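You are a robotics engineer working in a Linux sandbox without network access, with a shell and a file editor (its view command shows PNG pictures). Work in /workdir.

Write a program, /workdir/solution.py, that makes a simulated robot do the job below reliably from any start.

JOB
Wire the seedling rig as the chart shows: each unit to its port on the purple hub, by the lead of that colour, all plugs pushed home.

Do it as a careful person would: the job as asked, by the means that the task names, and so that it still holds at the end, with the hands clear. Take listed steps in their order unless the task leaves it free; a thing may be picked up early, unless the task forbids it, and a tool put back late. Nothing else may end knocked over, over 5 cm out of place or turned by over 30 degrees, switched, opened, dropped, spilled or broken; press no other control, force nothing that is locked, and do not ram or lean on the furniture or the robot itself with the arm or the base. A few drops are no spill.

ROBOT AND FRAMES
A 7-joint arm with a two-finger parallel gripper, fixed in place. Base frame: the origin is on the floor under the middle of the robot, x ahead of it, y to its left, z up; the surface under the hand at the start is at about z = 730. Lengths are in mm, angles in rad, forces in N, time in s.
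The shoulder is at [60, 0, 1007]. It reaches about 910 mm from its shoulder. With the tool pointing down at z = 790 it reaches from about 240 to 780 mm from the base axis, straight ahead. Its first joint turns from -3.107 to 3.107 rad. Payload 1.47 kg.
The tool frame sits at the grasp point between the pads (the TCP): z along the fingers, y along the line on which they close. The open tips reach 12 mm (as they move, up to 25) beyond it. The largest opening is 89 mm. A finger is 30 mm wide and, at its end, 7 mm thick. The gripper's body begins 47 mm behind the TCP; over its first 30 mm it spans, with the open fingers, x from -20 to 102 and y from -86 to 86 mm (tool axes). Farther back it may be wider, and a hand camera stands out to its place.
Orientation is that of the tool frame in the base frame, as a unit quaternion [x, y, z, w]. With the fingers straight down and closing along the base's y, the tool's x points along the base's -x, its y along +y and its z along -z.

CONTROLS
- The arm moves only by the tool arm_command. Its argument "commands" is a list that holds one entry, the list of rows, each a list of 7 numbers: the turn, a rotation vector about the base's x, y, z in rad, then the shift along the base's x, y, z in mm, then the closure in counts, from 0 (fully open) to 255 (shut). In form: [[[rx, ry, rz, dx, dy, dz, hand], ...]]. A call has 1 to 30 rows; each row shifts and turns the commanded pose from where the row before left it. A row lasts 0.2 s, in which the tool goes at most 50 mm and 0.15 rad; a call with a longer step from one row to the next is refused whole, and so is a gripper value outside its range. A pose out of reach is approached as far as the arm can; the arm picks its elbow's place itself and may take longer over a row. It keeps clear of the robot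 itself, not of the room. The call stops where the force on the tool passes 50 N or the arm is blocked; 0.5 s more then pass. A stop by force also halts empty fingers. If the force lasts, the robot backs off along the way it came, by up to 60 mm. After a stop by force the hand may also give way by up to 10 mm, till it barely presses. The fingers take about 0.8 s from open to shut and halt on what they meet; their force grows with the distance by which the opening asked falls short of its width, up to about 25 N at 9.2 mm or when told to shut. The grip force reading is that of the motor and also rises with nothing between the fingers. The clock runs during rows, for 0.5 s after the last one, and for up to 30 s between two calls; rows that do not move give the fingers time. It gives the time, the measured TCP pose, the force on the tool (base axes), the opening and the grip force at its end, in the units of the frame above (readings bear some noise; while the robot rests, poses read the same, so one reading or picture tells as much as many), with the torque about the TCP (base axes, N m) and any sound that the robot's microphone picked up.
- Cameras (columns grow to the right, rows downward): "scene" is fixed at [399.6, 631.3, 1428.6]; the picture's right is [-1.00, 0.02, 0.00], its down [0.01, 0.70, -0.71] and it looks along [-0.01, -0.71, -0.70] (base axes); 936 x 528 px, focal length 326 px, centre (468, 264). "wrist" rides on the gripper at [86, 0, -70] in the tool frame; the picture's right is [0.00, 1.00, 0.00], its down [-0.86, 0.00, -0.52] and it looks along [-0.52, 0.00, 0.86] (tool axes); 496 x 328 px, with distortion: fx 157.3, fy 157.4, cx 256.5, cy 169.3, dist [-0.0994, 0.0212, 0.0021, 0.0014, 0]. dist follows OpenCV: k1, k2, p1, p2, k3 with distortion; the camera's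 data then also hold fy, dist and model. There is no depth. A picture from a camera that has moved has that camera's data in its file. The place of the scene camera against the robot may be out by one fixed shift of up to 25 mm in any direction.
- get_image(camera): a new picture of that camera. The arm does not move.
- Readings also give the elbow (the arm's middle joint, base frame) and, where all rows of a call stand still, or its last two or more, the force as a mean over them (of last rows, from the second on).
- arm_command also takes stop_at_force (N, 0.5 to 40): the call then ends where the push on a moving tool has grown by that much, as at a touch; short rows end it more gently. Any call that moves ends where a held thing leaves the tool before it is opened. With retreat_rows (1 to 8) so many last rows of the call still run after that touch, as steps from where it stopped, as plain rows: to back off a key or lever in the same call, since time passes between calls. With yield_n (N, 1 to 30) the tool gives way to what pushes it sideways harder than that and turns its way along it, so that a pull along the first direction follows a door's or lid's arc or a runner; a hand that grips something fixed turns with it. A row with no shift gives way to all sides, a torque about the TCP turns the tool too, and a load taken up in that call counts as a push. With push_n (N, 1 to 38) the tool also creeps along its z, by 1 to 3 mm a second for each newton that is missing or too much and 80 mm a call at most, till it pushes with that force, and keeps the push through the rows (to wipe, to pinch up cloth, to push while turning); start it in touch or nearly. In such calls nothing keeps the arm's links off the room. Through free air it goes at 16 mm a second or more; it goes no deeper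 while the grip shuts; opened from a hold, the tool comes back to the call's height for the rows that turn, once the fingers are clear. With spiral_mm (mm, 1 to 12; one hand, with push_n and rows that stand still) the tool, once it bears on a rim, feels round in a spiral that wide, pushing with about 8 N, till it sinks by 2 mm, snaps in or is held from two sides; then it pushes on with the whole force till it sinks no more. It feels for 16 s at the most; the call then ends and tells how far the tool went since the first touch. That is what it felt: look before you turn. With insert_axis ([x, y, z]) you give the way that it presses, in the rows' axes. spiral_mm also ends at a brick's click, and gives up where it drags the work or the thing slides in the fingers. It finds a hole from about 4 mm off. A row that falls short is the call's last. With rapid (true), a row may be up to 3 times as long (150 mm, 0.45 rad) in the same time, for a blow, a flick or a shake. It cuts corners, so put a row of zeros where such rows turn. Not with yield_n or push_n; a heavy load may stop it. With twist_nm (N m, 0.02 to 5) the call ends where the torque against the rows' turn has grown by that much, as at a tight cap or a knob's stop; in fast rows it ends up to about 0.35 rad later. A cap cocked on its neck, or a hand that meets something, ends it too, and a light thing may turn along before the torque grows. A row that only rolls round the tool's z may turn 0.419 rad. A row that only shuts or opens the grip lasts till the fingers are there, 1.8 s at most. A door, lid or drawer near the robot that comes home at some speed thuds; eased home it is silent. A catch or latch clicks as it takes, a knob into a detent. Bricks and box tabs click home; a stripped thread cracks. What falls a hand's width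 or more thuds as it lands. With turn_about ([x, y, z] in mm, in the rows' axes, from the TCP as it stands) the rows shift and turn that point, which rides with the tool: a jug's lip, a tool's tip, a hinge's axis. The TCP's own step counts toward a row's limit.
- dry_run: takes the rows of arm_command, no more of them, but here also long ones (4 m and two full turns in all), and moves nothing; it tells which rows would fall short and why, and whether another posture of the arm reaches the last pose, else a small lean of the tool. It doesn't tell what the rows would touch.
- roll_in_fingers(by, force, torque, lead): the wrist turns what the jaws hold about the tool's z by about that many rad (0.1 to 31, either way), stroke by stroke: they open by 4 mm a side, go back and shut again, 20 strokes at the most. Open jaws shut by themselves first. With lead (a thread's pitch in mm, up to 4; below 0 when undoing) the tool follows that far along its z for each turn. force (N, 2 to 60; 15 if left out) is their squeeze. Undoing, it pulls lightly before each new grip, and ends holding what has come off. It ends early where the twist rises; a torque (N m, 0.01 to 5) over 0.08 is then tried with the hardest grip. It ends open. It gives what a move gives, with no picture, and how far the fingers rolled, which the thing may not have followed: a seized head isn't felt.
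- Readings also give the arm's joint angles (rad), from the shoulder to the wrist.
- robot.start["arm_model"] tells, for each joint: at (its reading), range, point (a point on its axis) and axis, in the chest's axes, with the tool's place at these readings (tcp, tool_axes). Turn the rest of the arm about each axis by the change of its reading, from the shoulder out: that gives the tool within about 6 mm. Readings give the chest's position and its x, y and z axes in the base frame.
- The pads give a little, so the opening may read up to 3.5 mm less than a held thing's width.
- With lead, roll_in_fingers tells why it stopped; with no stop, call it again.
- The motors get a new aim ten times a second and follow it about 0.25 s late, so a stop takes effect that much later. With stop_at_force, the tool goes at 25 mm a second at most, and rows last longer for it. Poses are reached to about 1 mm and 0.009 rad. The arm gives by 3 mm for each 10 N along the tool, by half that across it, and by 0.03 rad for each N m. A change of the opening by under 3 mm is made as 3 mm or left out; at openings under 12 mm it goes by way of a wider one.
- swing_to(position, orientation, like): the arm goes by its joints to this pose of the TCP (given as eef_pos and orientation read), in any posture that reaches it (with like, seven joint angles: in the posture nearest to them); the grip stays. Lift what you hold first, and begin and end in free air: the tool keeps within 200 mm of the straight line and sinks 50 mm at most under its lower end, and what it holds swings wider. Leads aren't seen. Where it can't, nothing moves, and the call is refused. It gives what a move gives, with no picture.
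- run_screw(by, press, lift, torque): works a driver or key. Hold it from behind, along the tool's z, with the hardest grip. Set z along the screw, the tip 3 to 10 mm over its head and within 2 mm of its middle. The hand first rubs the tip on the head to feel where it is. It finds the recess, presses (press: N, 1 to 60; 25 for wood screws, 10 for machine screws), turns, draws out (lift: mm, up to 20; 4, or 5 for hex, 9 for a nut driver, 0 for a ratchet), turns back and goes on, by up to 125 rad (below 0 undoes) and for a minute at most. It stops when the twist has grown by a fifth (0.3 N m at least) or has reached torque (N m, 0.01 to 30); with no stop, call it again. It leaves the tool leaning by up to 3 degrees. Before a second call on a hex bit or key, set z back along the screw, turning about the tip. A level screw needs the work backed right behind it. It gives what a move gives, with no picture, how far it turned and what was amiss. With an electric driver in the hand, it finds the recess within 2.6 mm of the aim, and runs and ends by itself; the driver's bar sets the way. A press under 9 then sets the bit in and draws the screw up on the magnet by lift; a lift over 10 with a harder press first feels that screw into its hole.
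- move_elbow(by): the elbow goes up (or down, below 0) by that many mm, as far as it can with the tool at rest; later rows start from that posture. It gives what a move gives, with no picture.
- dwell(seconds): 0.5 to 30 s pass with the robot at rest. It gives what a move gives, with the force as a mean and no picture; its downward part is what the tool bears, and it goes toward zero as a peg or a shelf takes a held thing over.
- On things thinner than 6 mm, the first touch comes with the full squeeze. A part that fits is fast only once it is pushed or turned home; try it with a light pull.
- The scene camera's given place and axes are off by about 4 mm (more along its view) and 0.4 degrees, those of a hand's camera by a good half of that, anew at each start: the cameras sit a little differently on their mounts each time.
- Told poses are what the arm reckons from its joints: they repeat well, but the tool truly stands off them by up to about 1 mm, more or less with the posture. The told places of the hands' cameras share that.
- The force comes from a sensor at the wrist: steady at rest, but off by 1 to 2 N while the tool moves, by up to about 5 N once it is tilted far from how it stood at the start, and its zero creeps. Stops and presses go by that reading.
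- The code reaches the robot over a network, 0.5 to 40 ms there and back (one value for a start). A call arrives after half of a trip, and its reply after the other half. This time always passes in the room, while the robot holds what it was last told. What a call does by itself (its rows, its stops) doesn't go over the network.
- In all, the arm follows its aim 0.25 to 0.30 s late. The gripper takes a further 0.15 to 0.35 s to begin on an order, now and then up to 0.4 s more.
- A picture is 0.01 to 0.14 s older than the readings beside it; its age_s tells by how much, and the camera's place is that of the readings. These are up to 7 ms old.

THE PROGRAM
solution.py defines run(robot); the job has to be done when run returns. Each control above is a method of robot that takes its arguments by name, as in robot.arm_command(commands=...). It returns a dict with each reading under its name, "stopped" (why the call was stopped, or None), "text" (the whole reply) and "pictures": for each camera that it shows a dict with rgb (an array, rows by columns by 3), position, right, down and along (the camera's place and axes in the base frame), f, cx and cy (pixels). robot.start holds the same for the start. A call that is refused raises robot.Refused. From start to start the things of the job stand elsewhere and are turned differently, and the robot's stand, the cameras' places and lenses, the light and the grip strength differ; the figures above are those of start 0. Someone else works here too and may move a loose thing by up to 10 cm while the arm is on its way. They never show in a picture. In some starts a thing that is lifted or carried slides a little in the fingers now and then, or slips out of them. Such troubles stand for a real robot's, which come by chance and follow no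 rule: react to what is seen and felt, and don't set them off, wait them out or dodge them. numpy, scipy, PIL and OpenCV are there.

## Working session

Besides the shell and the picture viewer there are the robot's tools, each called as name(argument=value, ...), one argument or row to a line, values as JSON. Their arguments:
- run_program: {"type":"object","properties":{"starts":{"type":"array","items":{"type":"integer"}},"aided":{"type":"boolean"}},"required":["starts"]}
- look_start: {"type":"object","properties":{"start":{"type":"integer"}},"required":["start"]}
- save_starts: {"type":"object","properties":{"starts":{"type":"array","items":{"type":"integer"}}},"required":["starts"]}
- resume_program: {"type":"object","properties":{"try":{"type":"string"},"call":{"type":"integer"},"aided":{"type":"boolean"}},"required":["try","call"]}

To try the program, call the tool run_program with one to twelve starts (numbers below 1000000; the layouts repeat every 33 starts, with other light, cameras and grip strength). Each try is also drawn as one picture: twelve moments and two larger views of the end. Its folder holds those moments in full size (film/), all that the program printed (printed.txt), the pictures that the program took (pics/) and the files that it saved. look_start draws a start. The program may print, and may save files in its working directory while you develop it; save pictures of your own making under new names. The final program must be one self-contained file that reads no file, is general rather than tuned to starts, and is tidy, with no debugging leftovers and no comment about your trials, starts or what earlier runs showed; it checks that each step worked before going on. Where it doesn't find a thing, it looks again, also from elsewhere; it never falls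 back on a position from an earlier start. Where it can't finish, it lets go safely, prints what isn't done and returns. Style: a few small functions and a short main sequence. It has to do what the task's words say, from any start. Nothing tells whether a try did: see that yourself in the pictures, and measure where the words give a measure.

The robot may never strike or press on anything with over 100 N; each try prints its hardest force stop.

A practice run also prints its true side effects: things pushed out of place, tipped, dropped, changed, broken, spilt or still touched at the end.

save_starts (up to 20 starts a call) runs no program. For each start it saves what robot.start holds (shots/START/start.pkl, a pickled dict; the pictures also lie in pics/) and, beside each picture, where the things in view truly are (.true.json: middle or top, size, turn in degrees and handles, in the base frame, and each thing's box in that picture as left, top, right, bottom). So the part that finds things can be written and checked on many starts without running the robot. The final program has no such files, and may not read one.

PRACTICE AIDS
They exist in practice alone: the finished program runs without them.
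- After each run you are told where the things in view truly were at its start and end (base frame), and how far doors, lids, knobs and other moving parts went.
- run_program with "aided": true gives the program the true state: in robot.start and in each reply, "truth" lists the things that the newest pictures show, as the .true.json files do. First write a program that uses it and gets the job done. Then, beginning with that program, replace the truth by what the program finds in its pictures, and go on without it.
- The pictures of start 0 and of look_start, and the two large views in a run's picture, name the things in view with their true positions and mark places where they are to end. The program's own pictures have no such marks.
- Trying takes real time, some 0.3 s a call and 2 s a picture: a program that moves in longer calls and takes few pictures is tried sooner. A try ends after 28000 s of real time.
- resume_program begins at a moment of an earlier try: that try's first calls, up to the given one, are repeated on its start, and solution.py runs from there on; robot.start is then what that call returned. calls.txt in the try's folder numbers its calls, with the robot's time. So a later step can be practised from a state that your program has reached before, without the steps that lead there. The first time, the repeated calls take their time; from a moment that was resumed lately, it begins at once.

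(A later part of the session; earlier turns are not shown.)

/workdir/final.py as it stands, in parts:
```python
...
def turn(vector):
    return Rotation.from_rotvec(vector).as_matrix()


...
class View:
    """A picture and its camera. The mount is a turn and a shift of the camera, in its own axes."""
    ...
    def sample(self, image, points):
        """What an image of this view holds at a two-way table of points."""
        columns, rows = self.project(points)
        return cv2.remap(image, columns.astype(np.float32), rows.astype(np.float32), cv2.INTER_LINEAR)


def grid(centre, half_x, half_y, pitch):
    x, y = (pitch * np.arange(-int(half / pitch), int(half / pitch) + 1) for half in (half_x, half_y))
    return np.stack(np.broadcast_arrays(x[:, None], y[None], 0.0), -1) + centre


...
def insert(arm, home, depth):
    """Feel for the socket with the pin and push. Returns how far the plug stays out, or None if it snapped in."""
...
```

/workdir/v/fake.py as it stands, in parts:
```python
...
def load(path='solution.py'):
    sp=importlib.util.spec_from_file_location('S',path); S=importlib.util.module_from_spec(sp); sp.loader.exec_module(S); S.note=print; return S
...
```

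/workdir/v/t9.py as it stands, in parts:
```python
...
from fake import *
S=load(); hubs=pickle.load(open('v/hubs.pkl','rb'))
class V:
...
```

View /workdir/v/a.png

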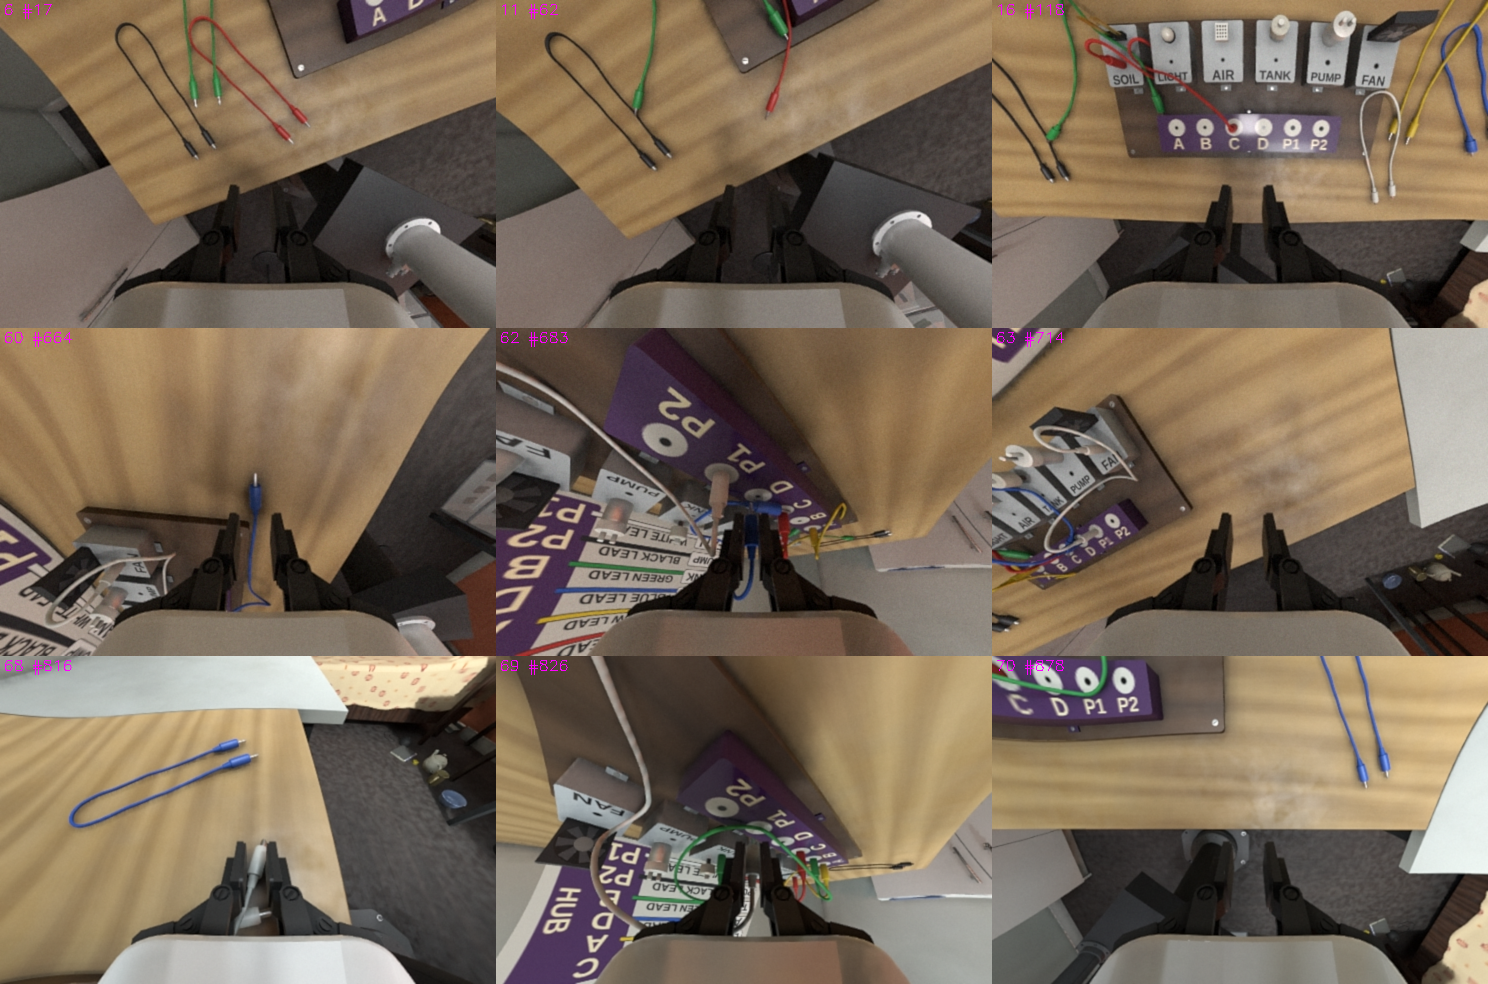

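```bash
cd /workdir && python - <<'E'
import json
for st in range(33):
    T=json.load(open(f'shots/{st}/pics/000_scene.true.json'))['things']
    if st==7: print([t for t in T if 'lead' in t['name']][0])
    print(st,' '.join(f"{t['name'].split()[0]}:{t['centre'][2]-732:.0f}" for t in T if 'lead' in t['name'] and t['centre'][2]>732.5),end=' | ')
E
cat v/ortho.py | head -30
```

```text
0  | 1 yellow:6 green:7 | 2 yellow:2 | 3 red:1 blue:2 green:2 | 4  | 5 yellow:1 blue:1 green:1 white:2 | 6 yellow:3 | {'name': 'red lead', 'centre': [219.0, 482.0, 733.0], 'corners': [[165.0, 397.0, 736.0], [200.0, 384.0, 736.0], [264.0, 558.0, 735.0], [237.0, 566.0, 733.0]], 'top_z': 736.0, 'box': [358, 295, 393, 324]}
7 red:1 yellow:2 white:9 | 8  | 9 black:2 | 10 blue:1 | 11 red:22 blue:2 | 12 yellow:20 white:2 | 13 red:6 | 14 yellow:8 | 15 red:1 green:1 | 16 yellow:1 | 17 yellow:3 | 18 yellow:1 green:3 black:1 white:1 | 19 red:1 green:2 white:1 | 20  | 21 red:29 white:1 | 22 yellow:2 | 23  | 24 red:9 blue:2 white:2 | 25 red:1 green:1 | 26  | 27 red:6 yellow:2 black:1 | 28  | 29 yellow:1 green:1 white:8 | 30 yellow:1 green:1 black:2 white:1 | 31 red:2 white:1 | 32 red:2 | import pickle, json, numpy as np, cv2
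def proj(c,P):
    d=P-np.array(c['position']); z=d@np.array(c['along']); x=d@np.array(c['right'])/z; y=d@np.array(c['down'])/z
    if 'dist' in c:
        k1,k2,p1,p2,k3=c['dist']; r=x*x+y*y; g=1+k1*r+k2*r*r+k3*r**3
        x,y=x*g+2*p1*x*y+p2*(r+2*x*x), y*g+p1*(r+2*y*y)+2*p2*x*y
    u=c['f']*x+c['cx']; v=c.get('fy',c['f'])*y+c['cy']
    u=np.where(z>0,u,-1e4)
    return u,v
if __name__=='__main__':
    for s in range(33):
        d=pickle.load(open(f'shots/{s}/start.pkl','rb'))
        c=d['pictures']['scene']; w=d['pictures']['wrist']
        t={}
        for cam in ('scene','wrist'):
            for th in json.load(open(f'shots/{s}/pics/000_{cam}.true.json'))['things']:
                t[(th['name'],tuple(th['centre']))]=th
        pl=[v for v in t.values() if 'plug' in v['name']]
        r=[np.hypot(v['centre'][0]-60,v['centre'][1]) for v in pl]
        print(s,d['eef_pos'],np.round(d['orientation'],2),'sh',d['chest position'],d['arm_model']['point'][0],'f',c['f'],c['rgb'].shape,w['f'],w['rgb'].shape,len(pl),int(min(r)),int(max(r)),sorted({v['centre'][2] for v in pl}),sorted({v['tilt'] for v in pl}),{v['name'] for v in t.values() if 'plug' not in v['name'] and 'lead' not in v['name']})
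```

```bash
cd /workdir && cat > v/lay.py <<'E'
import sys; sys.path.insert(0,'v')
from fake import *
import cv2
S=load(); hubs=pickle.load(open('v/hubs.pkl','rb')); ims=[]
for st in map(int,sys.argv[1:]):
    d=pickle.load(open(f'shots/{st}/start.pkl','rb'))
    v=S.View(d['pictures']['scene'],hubs[st][0]-[0,0,40],S.turn(hubs[st][1]*S.UP),np.zeros(6))
    im=v.sample(v.rgb,S.grid([40,20,3],240,560,1.8))[::-1,::-1,::-1].astype(np.uint8).copy()
    cv2.putText(im,str(st),(3,16),0,0.6,(255,0,255),2); ims.append(im)
while len(ims)%3: ims.append(np.zeros_like(ims[0]))
cv2.imwrite('v/a.png',np.vstack([np.hstack(ims[i:i+3]) for i in range(0,len(ims),3)]))
E
python v/lay.py 1 3 5 7 11 12 13 14 15 18 19 21 24 25 27 29 30 31
```

```text
(no output)
```

View /workdir/v/a.png

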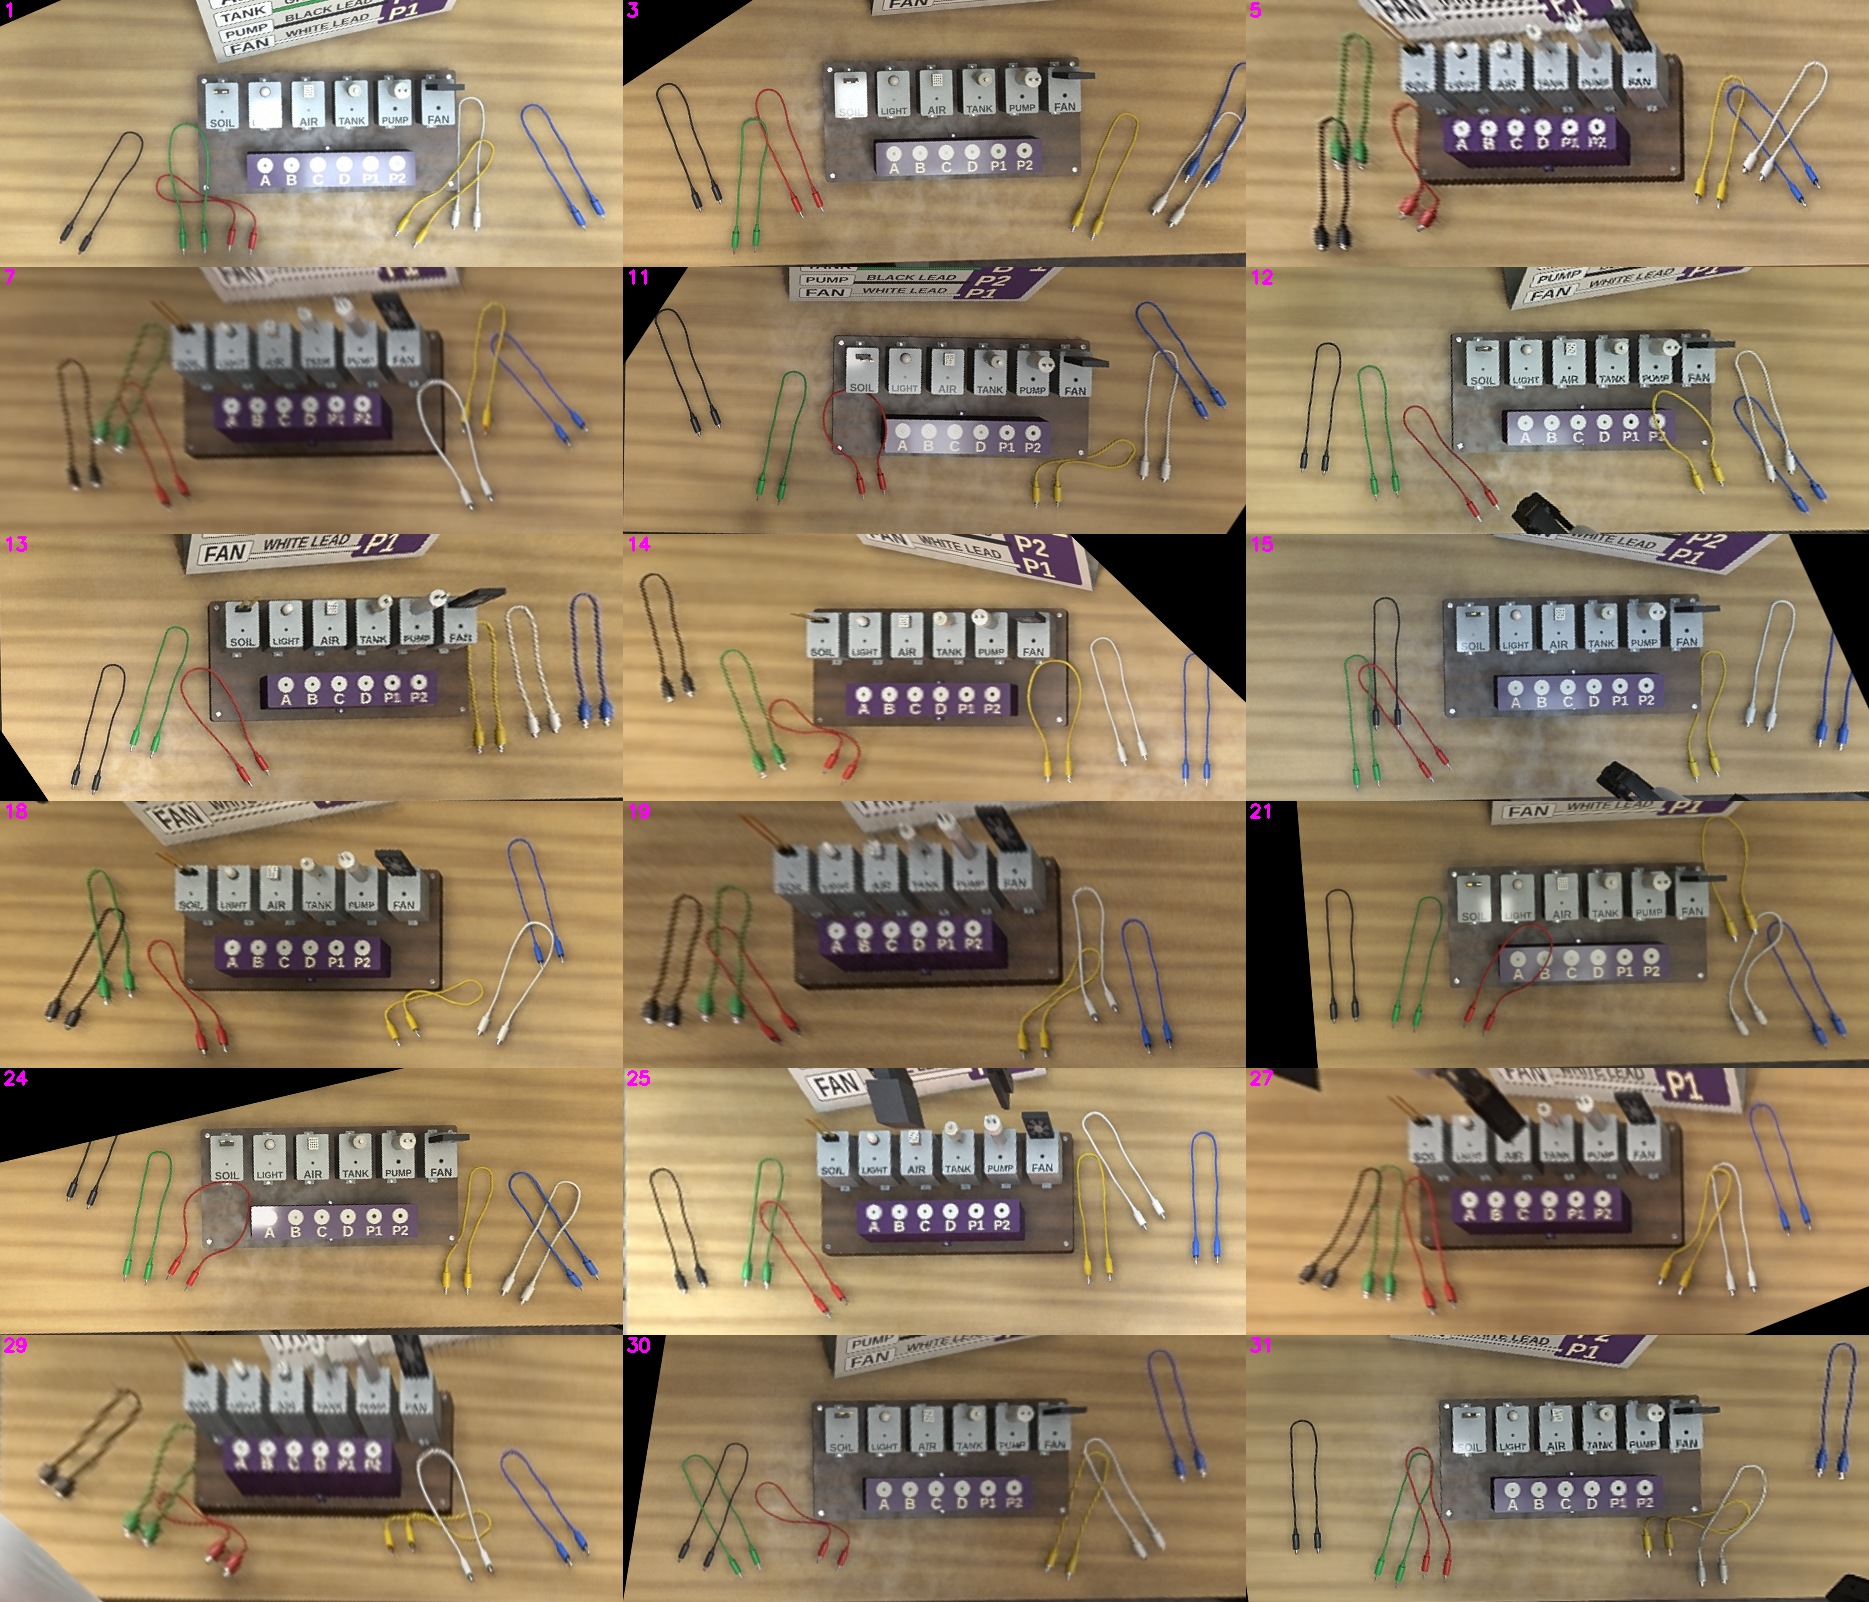

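```bash
cd /workdir && cat b.sh && wc -l src/*.py && cat src/10_head.py src/20_arm.py
```

```text
#!/bin/bash
cd /workdir; python - <<'P'
import glob
parts=[open(f).read().strip('\n') for f in sorted(glob.glob('src/[0-9]*.py'))]
open('solution.py','w').write('\n\n\n'.join(parts+[open('src/dev.py').read()]))
final='\n'.join(l for l in '\n\n\n'.join(parts).split('\n') if not l.endswith('# DEV'))+'\n'
open('final.py','w').write(final)
P
python -m py_compile solution.py final.py; python -m pyflakes final.py 2>/dev/null; wc -l final.py
  125 src/10_head.py
  260 src/20_arm.py
  121 src/30_rig.py
   91 src/40_see.py
  113 src/50_plan.py
  290 src/60_work.py
   50 src/dev.py
   21 src/x_collect.py
 1071 total
"""Wire the seedling rig.

The sockets face up and the leads lie flat. A plug is therefore taken with the hand leaning far
over its cord, swung upright and pushed in by feel until it snaps. A plug that can't be taken that
way where it lies is first laid on the free strip of bench in front of the rig.

Once the rig is found, all is reckoned in its frame: x from the row of ports toward the units, y to
the left, z up from the bench. A pose is (x, y, z, heading, lean) of the TCP: the hand camera is on
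the side of the heading, and with a positive lean the fingers point that way.
"""
import itertools
from collections import namedtuple

import cv2
import numpy as np
from scipy.optimize import least_squares
from scipy.spatial.transform import Rotation

# The chart: lead, unit, port.
CHART = [("red", "SOIL", "C"), ("yellow", "LIGHT", "A"), ("green", "TANK", "B"),
         ("white", "FAN", "P1"), ("blue", "AIR", "D"), ("black", "PUMP", "P2")]

# The rig.
BENCH_Z, BOARD, DECK = 730.0, 12.0, 40.0
PORTS = {name: np.array([0.0, 110 - 44 * i, DECK]) for i, name in enumerate("A B C D P1 P2".split())}
UNITS = {name: np.array([91.0, 180 - 72 * i, DECK])
         for i, name in enumerate("SOIL LIGHT AIR TANK PUMP FAN".split())}
SOCKETS = {**PORTS, **UNITS}

# A plug: the radius and length of its body, the length of its strain relief and of its pin.
RADIUS, BODY, RELIEF = 6.0, 26.0, 10.0
PIN = {"red": 14.0, "yellow": 14.0, "green": 14.0, "blue": 14.0, "white": 10.0, "black": 10.0}
Plug = namedtuple("Plug", "place heading score")

# How a colour differs from the bench's (see shades), and the share of that which greys reach too.
HUES = {"red": (0.69, 0.24, 0.05), "yellow": (-0.02, -0.55, 0.05), "green": (-0.83, -0.21, 0.15),
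        "blue": (-0.42, 0.77, 0.4), "grey": (-0.16, 0.28, 0.0)}

# The hand, in the tool frame.
TIP, HALF_PAD = 24.3, 15.0
HAND = np.array([(x, side * y, z) for side in (-1, 0, 1) for x, y, z in [
    (18, 45, -15), (-18, 45, -15), (10, 65, -50), (-10, 65, -50), (24, 45, -47), (-24, 45, -47),
    (-55, 25, -80), (-55, 25, -120), (100, 14, -66), (112, 14, -86), (79, 14, -78),
    (37, 45, -150), (-37, 45, -150)]], float)

# The lean for taking a plug that is to be pushed in, how far behind its middle it is then held,
# and the opening with which the fingers come and go.
TAKE, BEHIND, OPEN = np.radians(60), 9.5, 24.0

UP = np.array([0.0, 0.0, 1.0])

# Where the pin taps for a socket's hole, ahead and aside of its place. Plugs tend to lean one way in the grip.
TAPS = sorted(((1.6 * a + 0.8 * (b % 2) + 0.5, 1.4 * b) for a in range(-2, 4) for b in range(-2, 3)),
              key=lambda spot: np.hypot(spot[0] - 0.9, 1.3 * spot[1]))


class Trouble(Exception):
    """A step that could not be done as planned."""


class Lost(Trouble):
    """A plug that is nowhere to be taken."""


def toward(heading):
    return np.array([np.cos(heading), np.sin(heading), 0.0])


def wrap(angle):
    return (angle + np.pi) % (2 * np.pi) - np.pi


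def turn(vector):
    return Rotation.from_rotvec(vector).as_matrix()


def axes_of(pose):
    """The tool's axes (as columns) at a pose."""
    out, c, s = toward(pose[3]), np.cos(pose[4]), np.sin(pose[4])
    return np.column_stack([c * out + s * UP, [out[1], -out[0], 0.0], s * out - c * UP])


def pose_with(point, place, heading, lean):
    """The pose that brings a point of the tool frame to a place."""
    pose = np.array([0.0, 0.0, 0.0, heading, lean])
    pose[:3] = place - axes_of(pose) @ point
    return pose


def raised(pose, by):
    return pose + [0, 0, by, 0, 0]


def frame_of(pose):
    return pose[:3], axes_of(pose)


def steps(start, poses, stride=35.0):
    """The way from a (place, axes) through some poses, cut into rows. Each turn goes the short way."""
    way = [start]
    for pose in poses:
        place, axes = way[-1]
        shift, spin = pose[:3] - place, Rotation.from_matrix(axes_of(pose) @ axes.T).as_rotvec()
        count = int(max(np.linalg.norm(shift) / stride, np.linalg.norm(spin) / 0.14)) + 1
        way += [(place + share * shift, turn(share * spin) @ axes) for share in np.arange(1, count + 1) / count]
    return way[1:]


def ground(points, reach=0.0):
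    """The height of the highest part of the rig within reach of each point."""
    x, y = points[..., 0], np.abs(points[..., 1])
    height = np.zeros(x.shape)
    for front, back, side, top in [(-53, 137, 222, BOARD), (-37, 19, 141, DECK), (63, 135, 208, DECK),
                                   (110, 135, 205, 84)]:
        height[(x > front - reach) & (x < back + reach) & (y < side + reach)] = top
    return height


def headroom(points, reach=0.0):
    """How far each point is above the rig, the bench and the leaning chart behind the rig."""
    behind = points[..., 0] + reach - 150
    chart = np.where((behind > 0) & (np.abs(points[..., 1]) < 340 + reach), np.minimum(2 * behind, 290), 0)
    return points[..., 2] - np.maximum(ground(points, reach), chart)


class Chain:
    """The arm's joints. Postures come in batches, so that many can be tried at once."""

    def __init__(self, start, origin, frame):
        model, chest = start["arm_model"], np.array(start["chest position"])
        self.zero, self.limits = np.array(model["at"]), np.array(model["range"])
        self.limits[1:4] = [(-1.0, 1.7), (-1.6, 1.6), (0.55, 3.0)]
        self.points = (np.array(model["point"]) + chest - origin) @ frame
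        self.axes = np.array(model["axis"]) @ frame
        self.axes /= np.linalg.norm(self.axes, axis=1)[:, None]
        self.tcp = (np.array(model["tcp"]) + chest - origin) @ frame
        self.tool = frame.T @ np.array(model["tool_axes"]).T
        self.shoulder, self.yaw = self.points[0], np.arctan2(frame[1, 0], frame[0, 0])
        self.pole = (np.array([-100.0, 175.0, 0.0]) - origin) @ frame

    def forward(self, postures):
        """The TCP, the tool's axes, and a point and the axis of each joint."""
        count = len(postures)
        turns = turn((self.axes * (postures - self.zero)[..., None]).reshape(-1, 3)).reshape(count, 7, 3, 3)
        axes, shift, points, ways = np.tile(np.eye(3), (count, 1, 1)), np.zeros((count, 3)), [], []
        for i in range(7):
            points.append(axes @ self.points[i] + shift)
            ways.append(axes @ self.axes[i])
            axes = axes @ turns[:, i]
            shift = points[-1] - axes @ self.points[i]
        return axes @ self.tcp + shift, axes @ self.tool, np.stack(points, 1), np.stack(ways, 1)

    def approach(self, postures, place, goal, rounds):
        """Least joint motion toward a place and axes, as the arm itself moves. Also tells who got there."""
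        for _ in range(rounds):
            tcp, tool, points, ways = self.forward(postures)
            spin = Rotation.from_matrix(goal @ tool.transpose(0, 2, 1)).as_rotvec()
            error = np.hstack([(place - tcp) / 300, spin])
            jacobian = np.concatenate([np.cross(ways, tcp[:, None] - points) / 300, ways], 2)
            square = jacobian.transpose(0, 2, 1) @ jacobian + 3e-4 * np.eye(6)
            change = (jacobian @ np.linalg.solve(square, error[..., None]))[..., 0]
            change /= np.maximum(1, np.abs(change).max(1) / 0.5)[:, None]
            postures = np.clip(postures + change, *self.limits.T)
        return postures, np.linalg.norm(error, axis=1) < 0.004

    def ease(self, postures):
        """How far (rad) each posture is from a joint's end; below 0 if the arm would hit something."""
        tcp, tool, points, _ = self.forward(postures)
        hand = tcp[:, None] + HAND @ tool.transpose(0, 2, 1)
        wrist = np.stack([points[:, 5], points[:, 6], tcp - 250 * tool[:, :, 2]], 1)
        clear = (headroom(hand, 4).min(1) > 8) & (headroom(wrist, 50).min(1) > 70)
        for parts, gap in ((hand, 120), (wrist, 150)):
            off = parts - self.shoulder
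            off[..., 2] = np.maximum(off[..., 2] - 40, 0)
            clear &= np.linalg.norm(off, axis=2).min(1) > gap
        parts = np.concatenate([hand, wrist, points[:, 3:4]], 1)
        clear &= np.linalg.norm((parts - self.pole)[..., :2], axis=2).min(1) > 130
        room = np.minimum(postures - self.limits[:, 0], self.limits[:, 1] - postures).min(1)
        return np.where(clear, room, -1.0)

    def follow(self, postures, way):
        """Where each posture at a way's first pose ends along it, and its least ease on it."""
        postures, ease = postures.copy(), np.ones(len(postures))
        for place, axes in steps(frame_of(way[0]), way[1:]):
            alive = np.flatnonzero(ease > 0)
            if not len(alive):
                break
            after, reached = self.approach(postures[alive], place, axes, 3)
            smooth = reached & (np.abs(after - postures[alive]).max(1) < 0.45)
            ease[alive] = np.minimum(ease[alive], np.where(smooth, self.ease(after), -1.0))
            postures[alive] = after
        return postures, ease

    def postures(self, pose, present):
        """A spread of postures that reach a pose."""
        out = pose[:3] - 200 * axes_of(pose)[:, 2] - self.shoulder
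        bearing = np.arctan2(out[1], out[0]) + self.yaw
        seeds = [(bearing - elbow, 0.3, elbow, 2.0, roll, bend, spin) for elbow, roll, bend, spin
                 in itertools.product((-0.6, 0, 0.6), (-1.4, 0, 1.4), (-0.7, 1.0), (-2.0, 0, 2.0))]
        found, reached = self.approach(np.array([present] + seeds), *frame_of(pose), 25)
        found = found[reached & (self.ease(found) > 0.05)]
        return found[np.unique(np.round(found[:, [2, 4, 6]] / (0.3, 2, 2)), axis=0, return_index=True)[1]]


class Arm:
    """The robot's controls, in the frame of the rig."""

    def __init__(self, robot):
        self.robot, self.state, self.closure, self.sounds = robot, robot.start, 0, ""
        self.mount, self.tint = np.zeros(6), np.zeros(3)
        self.set_frame(BENCH_Z * UP, 0.0)

    def set_frame(self, origin, yaw):
        self.origin, self.frame = origin, turn(yaw * UP)
        self.chain = Chain(self.robot.start, origin, self.frame)
        self.aim = self.place, self.axes

    @property
    def place(self):
        return (np.array(self.state["eef_pos"]) - self.origin) @ self.frame

    @property
    def axes(self):
        return self.frame.T @ Rotation.from_quat(self.state["orientation"]).as_matrix()

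    @property
    def pose(self):
        axes = self.axes
        return np.array([*self.place, np.arctan2(axes[0, 1], -axes[1, 1]), np.arctan2(axes[2, 0], -axes[2, 2])])

    @property
    def outward(self):
        """The level direction from the shoulder to the TCP."""
        off = (self.place - self.chain.shoulder)[:2]
        return off / np.linalg.norm(off)

    @property
    def posture(self):
        return np.array(self.state["joint angles"])

    @property
    def force(self):
        return np.array(self.state.get("mean force", self.state["ft_force"])) @ self.frame

    @property
    def width(self):
        return self.state["grip_width"]

    def take(self, reply):
        self.state = reply
        self.sounds += str(reply.get("heard", ""))
        if reply["stopped"]:
            self.aim = self.place, self.axes

    def rows(self, moves, **options):
        """Send (turn, shift) steps. Tells whether they all ran."""
        for first in range(0, len(moves), 30):
            rows = []
            for spin, shift in moves[first:first + 30]:
                self.aim = self.aim[0] + shift, turn(spin) @ self.aim[1]
                rows.append([*map(float, self.frame @ spin), *map(float, self.frame @ shift), self.closure])
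            self.take(self.robot.arm_command(commands=[rows], **options))
            if self.state["stopped"]:
                return False
        return True

    def shift(self, by, count=1, **options):
        return self.rows([(np.zeros(3), np.asarray(by, float) / count)] * count, **options)

    def rest(self, count=2, **options):
        return self.shift([0, 0, 0], count, **options)

    def open_to(self, width):
        self.closure = int(round(255 * (1 - width / 89)))
        self.rest(1)

    def go(self, *poses, stride=35.0, **options):
        """Move along straight lines. Tells whether the move ran to its end."""
        way = [self.aim, *steps(self.aim, poses, stride)]
        return self.rows([(Rotation.from_matrix(b[1] @ a[1].T).as_rotvec(), b[0] - a[0])
                          for a, b in zip(way, way[1:])], **options)

    def settle(self, pose):
        """Take out the last millimetre."""
        for _ in range(3):
            spin, shift = Rotation.from_matrix(axes_of(pose) @ self.axes.T).as_rotvec(), pose[:3] - self.place
            if np.linalg.norm(shift) > 8 or np.linalg.norm(spin) > 0.1:
                raise Trouble("the hand is not where it was sent")
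            if np.linalg.norm(shift) < 0.5 and np.linalg.norm(spin) < 0.008:
                return
            self.rows([(0.8 * spin, 0.8 * shift)])

    def swing(self, posture):
        """Go to a posture by the joints. Tells whether the move ran to its end."""
        tcp, tool = (part[0] for part in self.chain.forward(posture[None])[:2])
        self.take(self.robot.swing_to(position=(self.origin + self.frame @ tcp).tolist(), like=posture.tolist(),
                                      orientation=Rotation.from_matrix(self.frame @ tool).as_quat().tolist()))
        if not self.state["stopped"]:
            self.aim = tcp, tool
        return not self.state["stopped"]

    def look(self):
        picture = self.robot.get_image(camera="wrist")["pictures"]["wrist"]
        return View(picture, self.origin, self.frame, self.mount)


def lowest(pose):
    """The height of the hand's lowest point at a pose."""
    parts = np.vstack([HAND, [(HALF_PAD, 0, TIP), (-HALF_PAD, 0, TIP)]])
    return pose[2] + (parts @ axes_of(pose)[2]).min()


def aloft(pose, height=135.0):
    """The pose, raised if need be till the hand clears the plugs and cords that stand on the rig."""
    return raised(pose, max(0.0, height - lowest(pose)))


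def strain(postures, ease):
    """The cost of postures that have the elbow aside or come near a joint's end."""
    return np.where(ease > 0.08, 0.3 * np.abs(postures[:, 2]) + 4 * np.maximum(0.35 - ease, 0), np.inf)


def best_posture(arm, pose):
    """The best (cost, posture) for a pose, or None."""
    found = arm.chain.postures(pose, arm.posture)
    if not len(found):
        return None
    cost = 0.15 * np.abs(found - arm.posture).max(1) + strain(found, arm.chain.ease(found))
    return (cost.min(), found[cost.argmin()]) if np.isfinite(cost.min()) else None


def routes(chain, ends):
    """Each (lift, postures) that joins two (pose, posture) ends by swings that stay above the cords."""
    for lift, perched in itertools.product((0, 60, 140), (False, True)):
        first, last = (chain.follow(posture[None], [pose, raised(pose, lift)])[0][0] for pose, posture in ends)
        perch = (first + last) / 2
        perch[1:4] = (-0.1, 0.0, 1.6)
        route = [first, perch, last] if perched else [first, last]
        between = np.vstack([np.linspace(a, b, 14)[1:] for a, b in zip(route, route[1:])])
        tcp, tool = chain.forward(between)[:2]
        hand = tcp[:, None] + np.vstack([HAND, TIP * UP]) @ tool.transpose(0, 2, 1)
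        if hand[..., 2].min() > 115 and headroom(hand, 20).min() > 30 and chain.ease(between).min() >= 0:
            yield lift, route[1:]


def travel(arm, pose, posture):
    """Bring the empty hand to a pose that is aloft, in the given posture."""
    for attempt in range(4):
        if lowest(arm.pose) < 130:
            arm.go(aloft(arm.pose))
        found = routes(arm.chain, ((arm.pose, arm.posture), (pose, posture)))
        lift, route = next(itertools.islice(found, attempt, None), (0, []))
        try:
            if lift:
                arm.go(raised(arm.pose, lift))
            if not route or not all(arm.swing(stage) for stage in route):
                continue
        except arm.robot.Refused:
            continue
        if np.linalg.norm(arm.place - pose[:3]) < 3 or arm.go(pose) and np.linalg.norm(arm.place - pose[:3]) < 5:
            return
    raise Trouble("the arm found no way there")


def look_at(arm, spot, height=250.0, headings=None):
    """A picture from above a spot."""
    options = []
    for lean in (0.2, 0.5, 0.8):
        for heading in np.arange(8) * np.pi / 4 if headings is None else headings:
            eye = np.array([*spot[:2], height]) - toward(heading) * height * np.tan(lean - 0.2) * 0.8
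            pose = aloft(pose_with(np.array([86.0, 0, -70]), eye, heading, lean))
            found = best_posture(arm, pose)
            if found:
                options.append((found[0] + lean, pose, found[1]))
        if options:
            break
    for _, pose, posture in sorted(options, key=lambda option: option[0])[:3]:
        try:
            travel(arm, pose, posture)
            return arm.look()
        except Trouble:
            continue
    raise Trouble("the camera can't get there")
```

```bash
cd /workdir && cat src/30_rig.py src/40_see.py
```

```text
class View:
    """A picture and its camera. The mount is a turn and a shift of the camera, in its own axes."""

    def __init__(self, picture, origin, frame, mount):
        self.picture, self.rgb = picture, np.asarray(picture["rgb"], np.float32)
        axes = frame.T @ np.column_stack([picture[name] for name in ("right", "down", "along")])
        self.place = (np.array(picture["position"]) - origin) @ frame + axes @ mount[3:]
        self.axes = axes @ turn(mount[:3])

    def project(self, points):
        """The column and the row at which each point shows."""
        lens, seen = self.picture, (points - self.place) @ self.axes
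        depth = np.maximum(seen[..., 2], 1e-3)
        x, y = np.clip(seen[..., 0] / depth, -9, 9), np.clip(seen[..., 1] / depth, -9, 9)
        k1, k2, p1, p2, k3 = lens.get("dist", np.zeros(5))
        r = x * x + y * y
        scale = 1 + r * (k1 + r * (k2 + r * k3))
        return (lens["cx"] + lens["f"] * (x * scale + 2 * p1 * x * y + p2 * (r + 2 * x * x)),
                lens["cy"] + lens.get("fy", lens["f"]) * (y * scale + 2 * p2 * x * y + p1 * (r + 2 * y * y)))

    def sample(self, image, points):
        """What an image of this view holds at a two-way table of points."""
        columns, rows = self.project(points)
        return cv2.remap(image, columns.astype(np.float32), rows.astype(np.float32), cv2.INTER_LINEAR)


def grid(centre, half_x, half_y, pitch):
    x, y = (pitch * np.arange(-int(half / pitch), int(half / pitch) + 1) for half in (half_x, half_y))
    return np.stack(np.broadcast_arrays(x[:, None], y[None], 0.0), -1) + centre


def shades(rgb):
    """Red over green, blue over green and lightness, as logarithms."""
    red, green, blue = np.moveaxis(np.log(rgb + 8), -1, 0)
    return np.stack([red - green, blue - green, (red + green + blue) / 3], -1)


def evenly(mask):
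    return (mask / mask.sum()).astype(np.float32)


def spot_rig(picture):
    """The (score, origin, yaw) of the best match for the purple hub with its ports and the units behind."""
    view, points = View(picture, BENCH_Z * UP, np.eye(3), np.zeros(6)), grid([400, 100, DECK], 500, 700, 4)
    red, green, blue = np.moveaxis(np.log(view.sample(view.rgb, points) + 12), -1, 0)
    purple = np.clip((np.minimum(blue - green, 2 * (red - green)) - 0.05) / 0.2, 0, 1)
    light = (red + green + blue) / 3
    light = np.clip((light - cv2.GaussianBlur(light, (0, 0), 5)) / 0.4, -1, 1)
    best = (0.0, None, None)
    for yaw in np.radians(np.arange(-90, 120, 2)):
        x, y, _ = np.moveaxis(grid([0, 0, 0], 220, 220, 4) @ turn(yaw * UP), -1, 0)
        to_port = np.hypot(x, np.min([np.abs(y - port[1]) for port in PORTS.values()], 0))
        units = (np.abs(x - 97) < 30) & (np.min([np.abs(y - unit[1]) for unit in UNITS.values()], 0) < 22)
        hub, inner, outer = ((np.abs(x + 9) < 27 + rim) & (np.abs(y) < 140 + rim) for rim in (0, 14, 32))
        hub, ports = hub & (to_port > 15), evenly(to_port < 11)
        score = (cv2.filter2D(purple, -1, evenly(hub) - evenly(outer & ~inner) - ports / 2)
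                 + cv2.filter2D(light, -1, (ports - evenly(hub & (x > -12)) + evenly(units)) / 2))
        if score.max() > best[0]:
            best = (score.max(), points.reshape(-1, 3)[score.argmax()] + (BENCH_Z - DECK) * UP, yaw)
    return best


def find_rig(arm):
    """Put the arm's frame roughly on the rig: a match counts once a look from above it agrees."""
    score, origin, yaw = max(map(spot_rig, arm.robot.start["pictures"].values()), key=lambda match: match[0])
    for bearing in (0.4, 1.0, -0.3, 0.7, 0.1, 1.4):
        if score < 0.6:
            origin, yaw = BENCH_Z * UP + 450 * toward(bearing), bearing
        arm.set_frame(origin, yaw)
        score, origin, yaw = spot_rig(look_at(arm, (-60, 0), 350, (0, 0.5, -0.5)).picture)
        if score > 0.6 and np.linalg.norm(origin - arm.origin) < 30:
            arm.set_frame(origin, yaw)
            return
    raise Trouble("the rig was not found")


def spot_holes(view, radius):
    """Each socket whose dark hole shows within a radius of its place, with the hole's pixel."""
    for socket in SOCKETS.values():
        points = grid(socket, radius + 12, radius + 12, 0.4)
        grey = np.log(view.sample(view.rgb, points).mean(2) + 8)
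        dark = cv2.GaussianBlur(grey, (0, 0), 1.5 / 0.4)
        ring = np.min([np.roll(dark, (int(15 * np.cos(a)), int(15 * np.sin(a))), (0, 1))
                       for a in np.arange(8) * np.pi / 4], 0)
        depth = np.where(np.linalg.norm(points - socket, axis=2) < radius, ring - dark, 0)
        if depth.max() > 0.12:
            weight = np.maximum(depth - 0.6 * depth.max(), 0)
            yield socket, np.array(view.project(np.tensordot(weight, points, 2) / weight.sum()))


def measure_rig(arm):
    """Fit the rig's place and the hand camera's mount to the sockets, seen from all sides."""
    pictures = []
    for y, heading in ((0, 0.0), (90, 1.3), (90, 2.6), (-90, -1.3), (-90, -2.6)):
        try:
            pictures.append(look_at(arm, (45, y), 240, heading + np.array([0, -0.3, 0.3])).picture)
        except Trouble:
            continue
    origin, yaw = arm.origin, arm.chain.yaw

    def views(fit):
        return [View(picture, origin + fit[:3], turn((yaw + fit[3]) * UP), fit[4:]) for picture in pictures]

    def misses(fit, holes):
        return np.concatenate([np.array(view.project(socket)) - pixel
                               for view, found in zip(views(fit), holes) for socket, pixel in found])

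    fit, spread = np.zeros(10), np.array([30, 30, 0.5, 0.1, 0.01, 0.01, 0.01, 4, 4, 4])
    for radius in (12, 12, 5, 3):
        holes = [list(spot_holes(view, radius)) for view in views(fit)]
        if sum(map(len, holes)) < 12:
            raise Trouble("too few sockets show")
        fit = least_squares(lambda f: np.r_[misses(f, holes) / 0.3, f / spread], fit, loss="soft_l1", x_scale=spread).x
    note("calib", len(pictures), sum(map(len, holes)), np.round(fit, 4).tolist(), np.percentile(np.abs(misses(fit, holes)), [50, 90]).round(2))  # DEV
    if np.median(np.abs(misses(fit, holes))) > 0.6:
        raise Trouble("the sockets don't fit the rig")
    bench = views(fit)[0].sample(pictures[0]["rgb"], grid([-90, 0, 0], 25, 250, 4))
    arm.mount, arm.tint = fit[4:], np.median(shades(np.float32(bench[bench.any(2)])), 0)
    arm.set_frame(origin + fit[:3], yaw + fit[3])


class Sight:
    """A picture of the hand camera, read for leads."""

    def __init__(self, arm, view):
        self.view, self.hand = view, (arm.place, arm.axes, arm.width)
        seen = shades(view.rgb) - arm.tint
        around = cv2.medianBlur(np.uint8(np.clip(128 + 50 * seen, 0, 255)), 23) / 50 - 128 / 50
        self.clutter = np.float32(np.clip(np.linalg.norm((seen - around) * (1, 1, 0.6), axis=2) / 0.12 - 1, 0, 1))
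        self.vivid = {name: np.clip((seen[..., :2] @ hue / np.dot(hue, hue) - floor) / (1 - floor), 0, 1.1)
                      for name, (*hue, floor) in HUES.items()}
        self.vivid["green"] *= self.vivid["blue"] < 0.2
        grey = 0.4 * self.vivid.pop("grey")
        self.maps = dict(self.vivid, white=grey + 1.8 * seen[..., 2], black=grey - 0.8 * seen[..., 2])

    def shows(self, points):
        """Which points lie in the picture and not behind the hand."""
        place, axes, width = self.hand
        eye, rays = (self.view.place - place) @ axes, (points - self.view.place) @ axes
        shows = self.view.sample(np.ones_like(self.view.rgb[..., 0]), points) > 0.99
        for x in (HALF_PAD + 2, 0, -HALF_PAD):
            _, y, z = np.moveaxis(eye + rays * ((x - eye[0]) / np.minimum(rays[..., :1], -1e-3)), -1, 0)
            off = np.abs(y) - width / 2
            shows &= ~((z < TIP + 3) & (off > -2) & (off < 16 + 0.75 * (TIP - z)) | (z < -38) & (np.abs(y) < 90))
        return shows

    def behind(self, place, socket):
        """Whether a place shows behind a plug that stands in a socket."""
        ray, eye = place - self.view.place, self.view.place
        return any(np.linalg.norm(eye + ray * (z - eye[2]) / ray[2] - (*socket[:2], z)) < 14 for z in (45, 55, 65))

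    def mess(self, place, heading, ahead, aside):
        """How much (0 to 1) of some strips of bench about a place is covered, or can't be seen."""
        points = np.array([[place + a * toward(heading) + b * toward(heading + np.pi / 2) for a in ahead] for b in aside])
        points[..., 2] -= 3
        return np.where(self.shows(points), self.view.sample(self.clutter, points), 0.1).mean()

    def read(self, colour, points):
        """How much the points look like a lead (1 above the bench), and which of them tell."""
        others = np.max([image for name, image in self.vivid.items() if name != colour], 0)
        seen, other = (self.view.sample(np.float32(image), points) for image in (self.maps[colour], others))
        return seen, self.shows(points) & (other < (0.2 if colour in ("white", "black") else 0.3 + seen))

    def match(self, colour, places, ways):
        """How well (up to 1) a plug fits with its body's middle at each place and its pin along each way."""
        ahead, aside, _ = grid([-6, 0, 0], 27, 12, 1.5).reshape(-1, 3).T
        half = np.interp(ahead, (-BODY / 2 - RELIEF, -BODY / 2 - 1, -BODY / 2 + 1), (2.2, 4.2, RADIUS))
        shape = np.clip(0.5 + np.minimum(half - np.abs(aside), BODY / 2 - ahead) / 2.5, 0, 1)
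        across = np.cross(ways, places - self.view.place)
        across /= np.linalg.norm(across, axis=1)[:, None]
        points = places[:, None] + ahead[:, None] * ways[:, None] + aside[:, None] * across[:, None]
        seen, tells = self.read(colour, points)
        weight = tells * np.where((ahead > BODY / 2 + 1) & (np.abs(aside) < 3.5), 0.1, 1.0) + 1e-6
        weight /= weight.sum(1, keepdims=True)
        seen, model = (part - (weight * part).sum(1, keepdims=True) for part in (seen, shape))
        both, own = (weight * seen * model).sum(1), (weight * model * model).sum(1) + 1e-6
        likeness = both / np.sqrt(own * ((weight * seen * seen).sum(1) + 1e-6))
        body = (np.abs(ahead) < BODY / 2 + 3) & (np.abs(aside) < RADIUS)
        return likeness * np.clip(both / own / 0.6, 0, 1) * np.clip(tells[:, body].mean(1) / 0.8, 0, 1)

    def best_of(self, colour, place, step, headings):
        trials = list(itertools.product(grid(place, step, step, step).reshape(-1, 3), headings))
        scores = self.match(colour, np.array([spot for spot, _ in trials]), np.array([toward(h) for _, h in trials]))
        return Plug(*trials[scores.argmax()], scores.max())

    def fit(self, colour, place):
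        """The lying plug that fits best near a place."""
        rough, fits = self.best_of(colour, place, 3.0, np.arange(20) * np.pi / 10), []
        for plug in (rough, rough._replace(heading=rough.heading + np.pi)):
            for step in (3.0, 3.0, 1.5, 1.5, 0.8, 0.4):
                plug = self.best_of(colour, plug.place, step, wrap(plug.heading + step * np.array([0, -0.05, 0.05])))
            fits.append(plug)
        plug = max(fits, key=lambda plug: plug.score)
        spine = plug.place + np.linspace(-30, 20, 11)[None, :, None] * toward(plug.heading)
        return plug._replace(score=plug.score * (0.5 + 0.5 * self.shows(spine).mean()))

    def plugs(self, colour, centre, reach):
        """The plugs of a lead that lie within reach of a centre, best first."""
        points = grid(centre, reach + 20, reach + 20, 2)
        points[..., 2] = ground(points) + RADIUS
        seen, tells = self.read(colour, points)
        blur = lambda image, width: cv2.GaussianBlur(np.float32(image), (0, 0), width)
        bump = blur(seen * tells, 2.2) / (blur(tells, 2.2) + 0.02) - blur(seen * tells, 7) / (blur(tells, 7) + 0.02)
        x, y, _ = np.moveaxis(points, -1, 0)
        bump *= tells & (x > -200) & (x < 155) & (np.abs(y - 20) < 580) & (np.hypot(x - centre[0], y - centre[1]) < reach)
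        peaks = (bump == cv2.dilate(bump, np.ones((7, 7)))) & (bump > 0.15) & (ground(points, 10) < DECK)
        found = []
        for plug in sorted((self.fit(colour, place) for place in points[peaks][np.argsort(-bump[peaks])[:10]]),
                           key=lambda plug: -plug.score):
            if plug.score > 0.6 and all(np.linalg.norm(plug.place - other.place) > 11 for other in found):
                found.append(plug)
        return found
```

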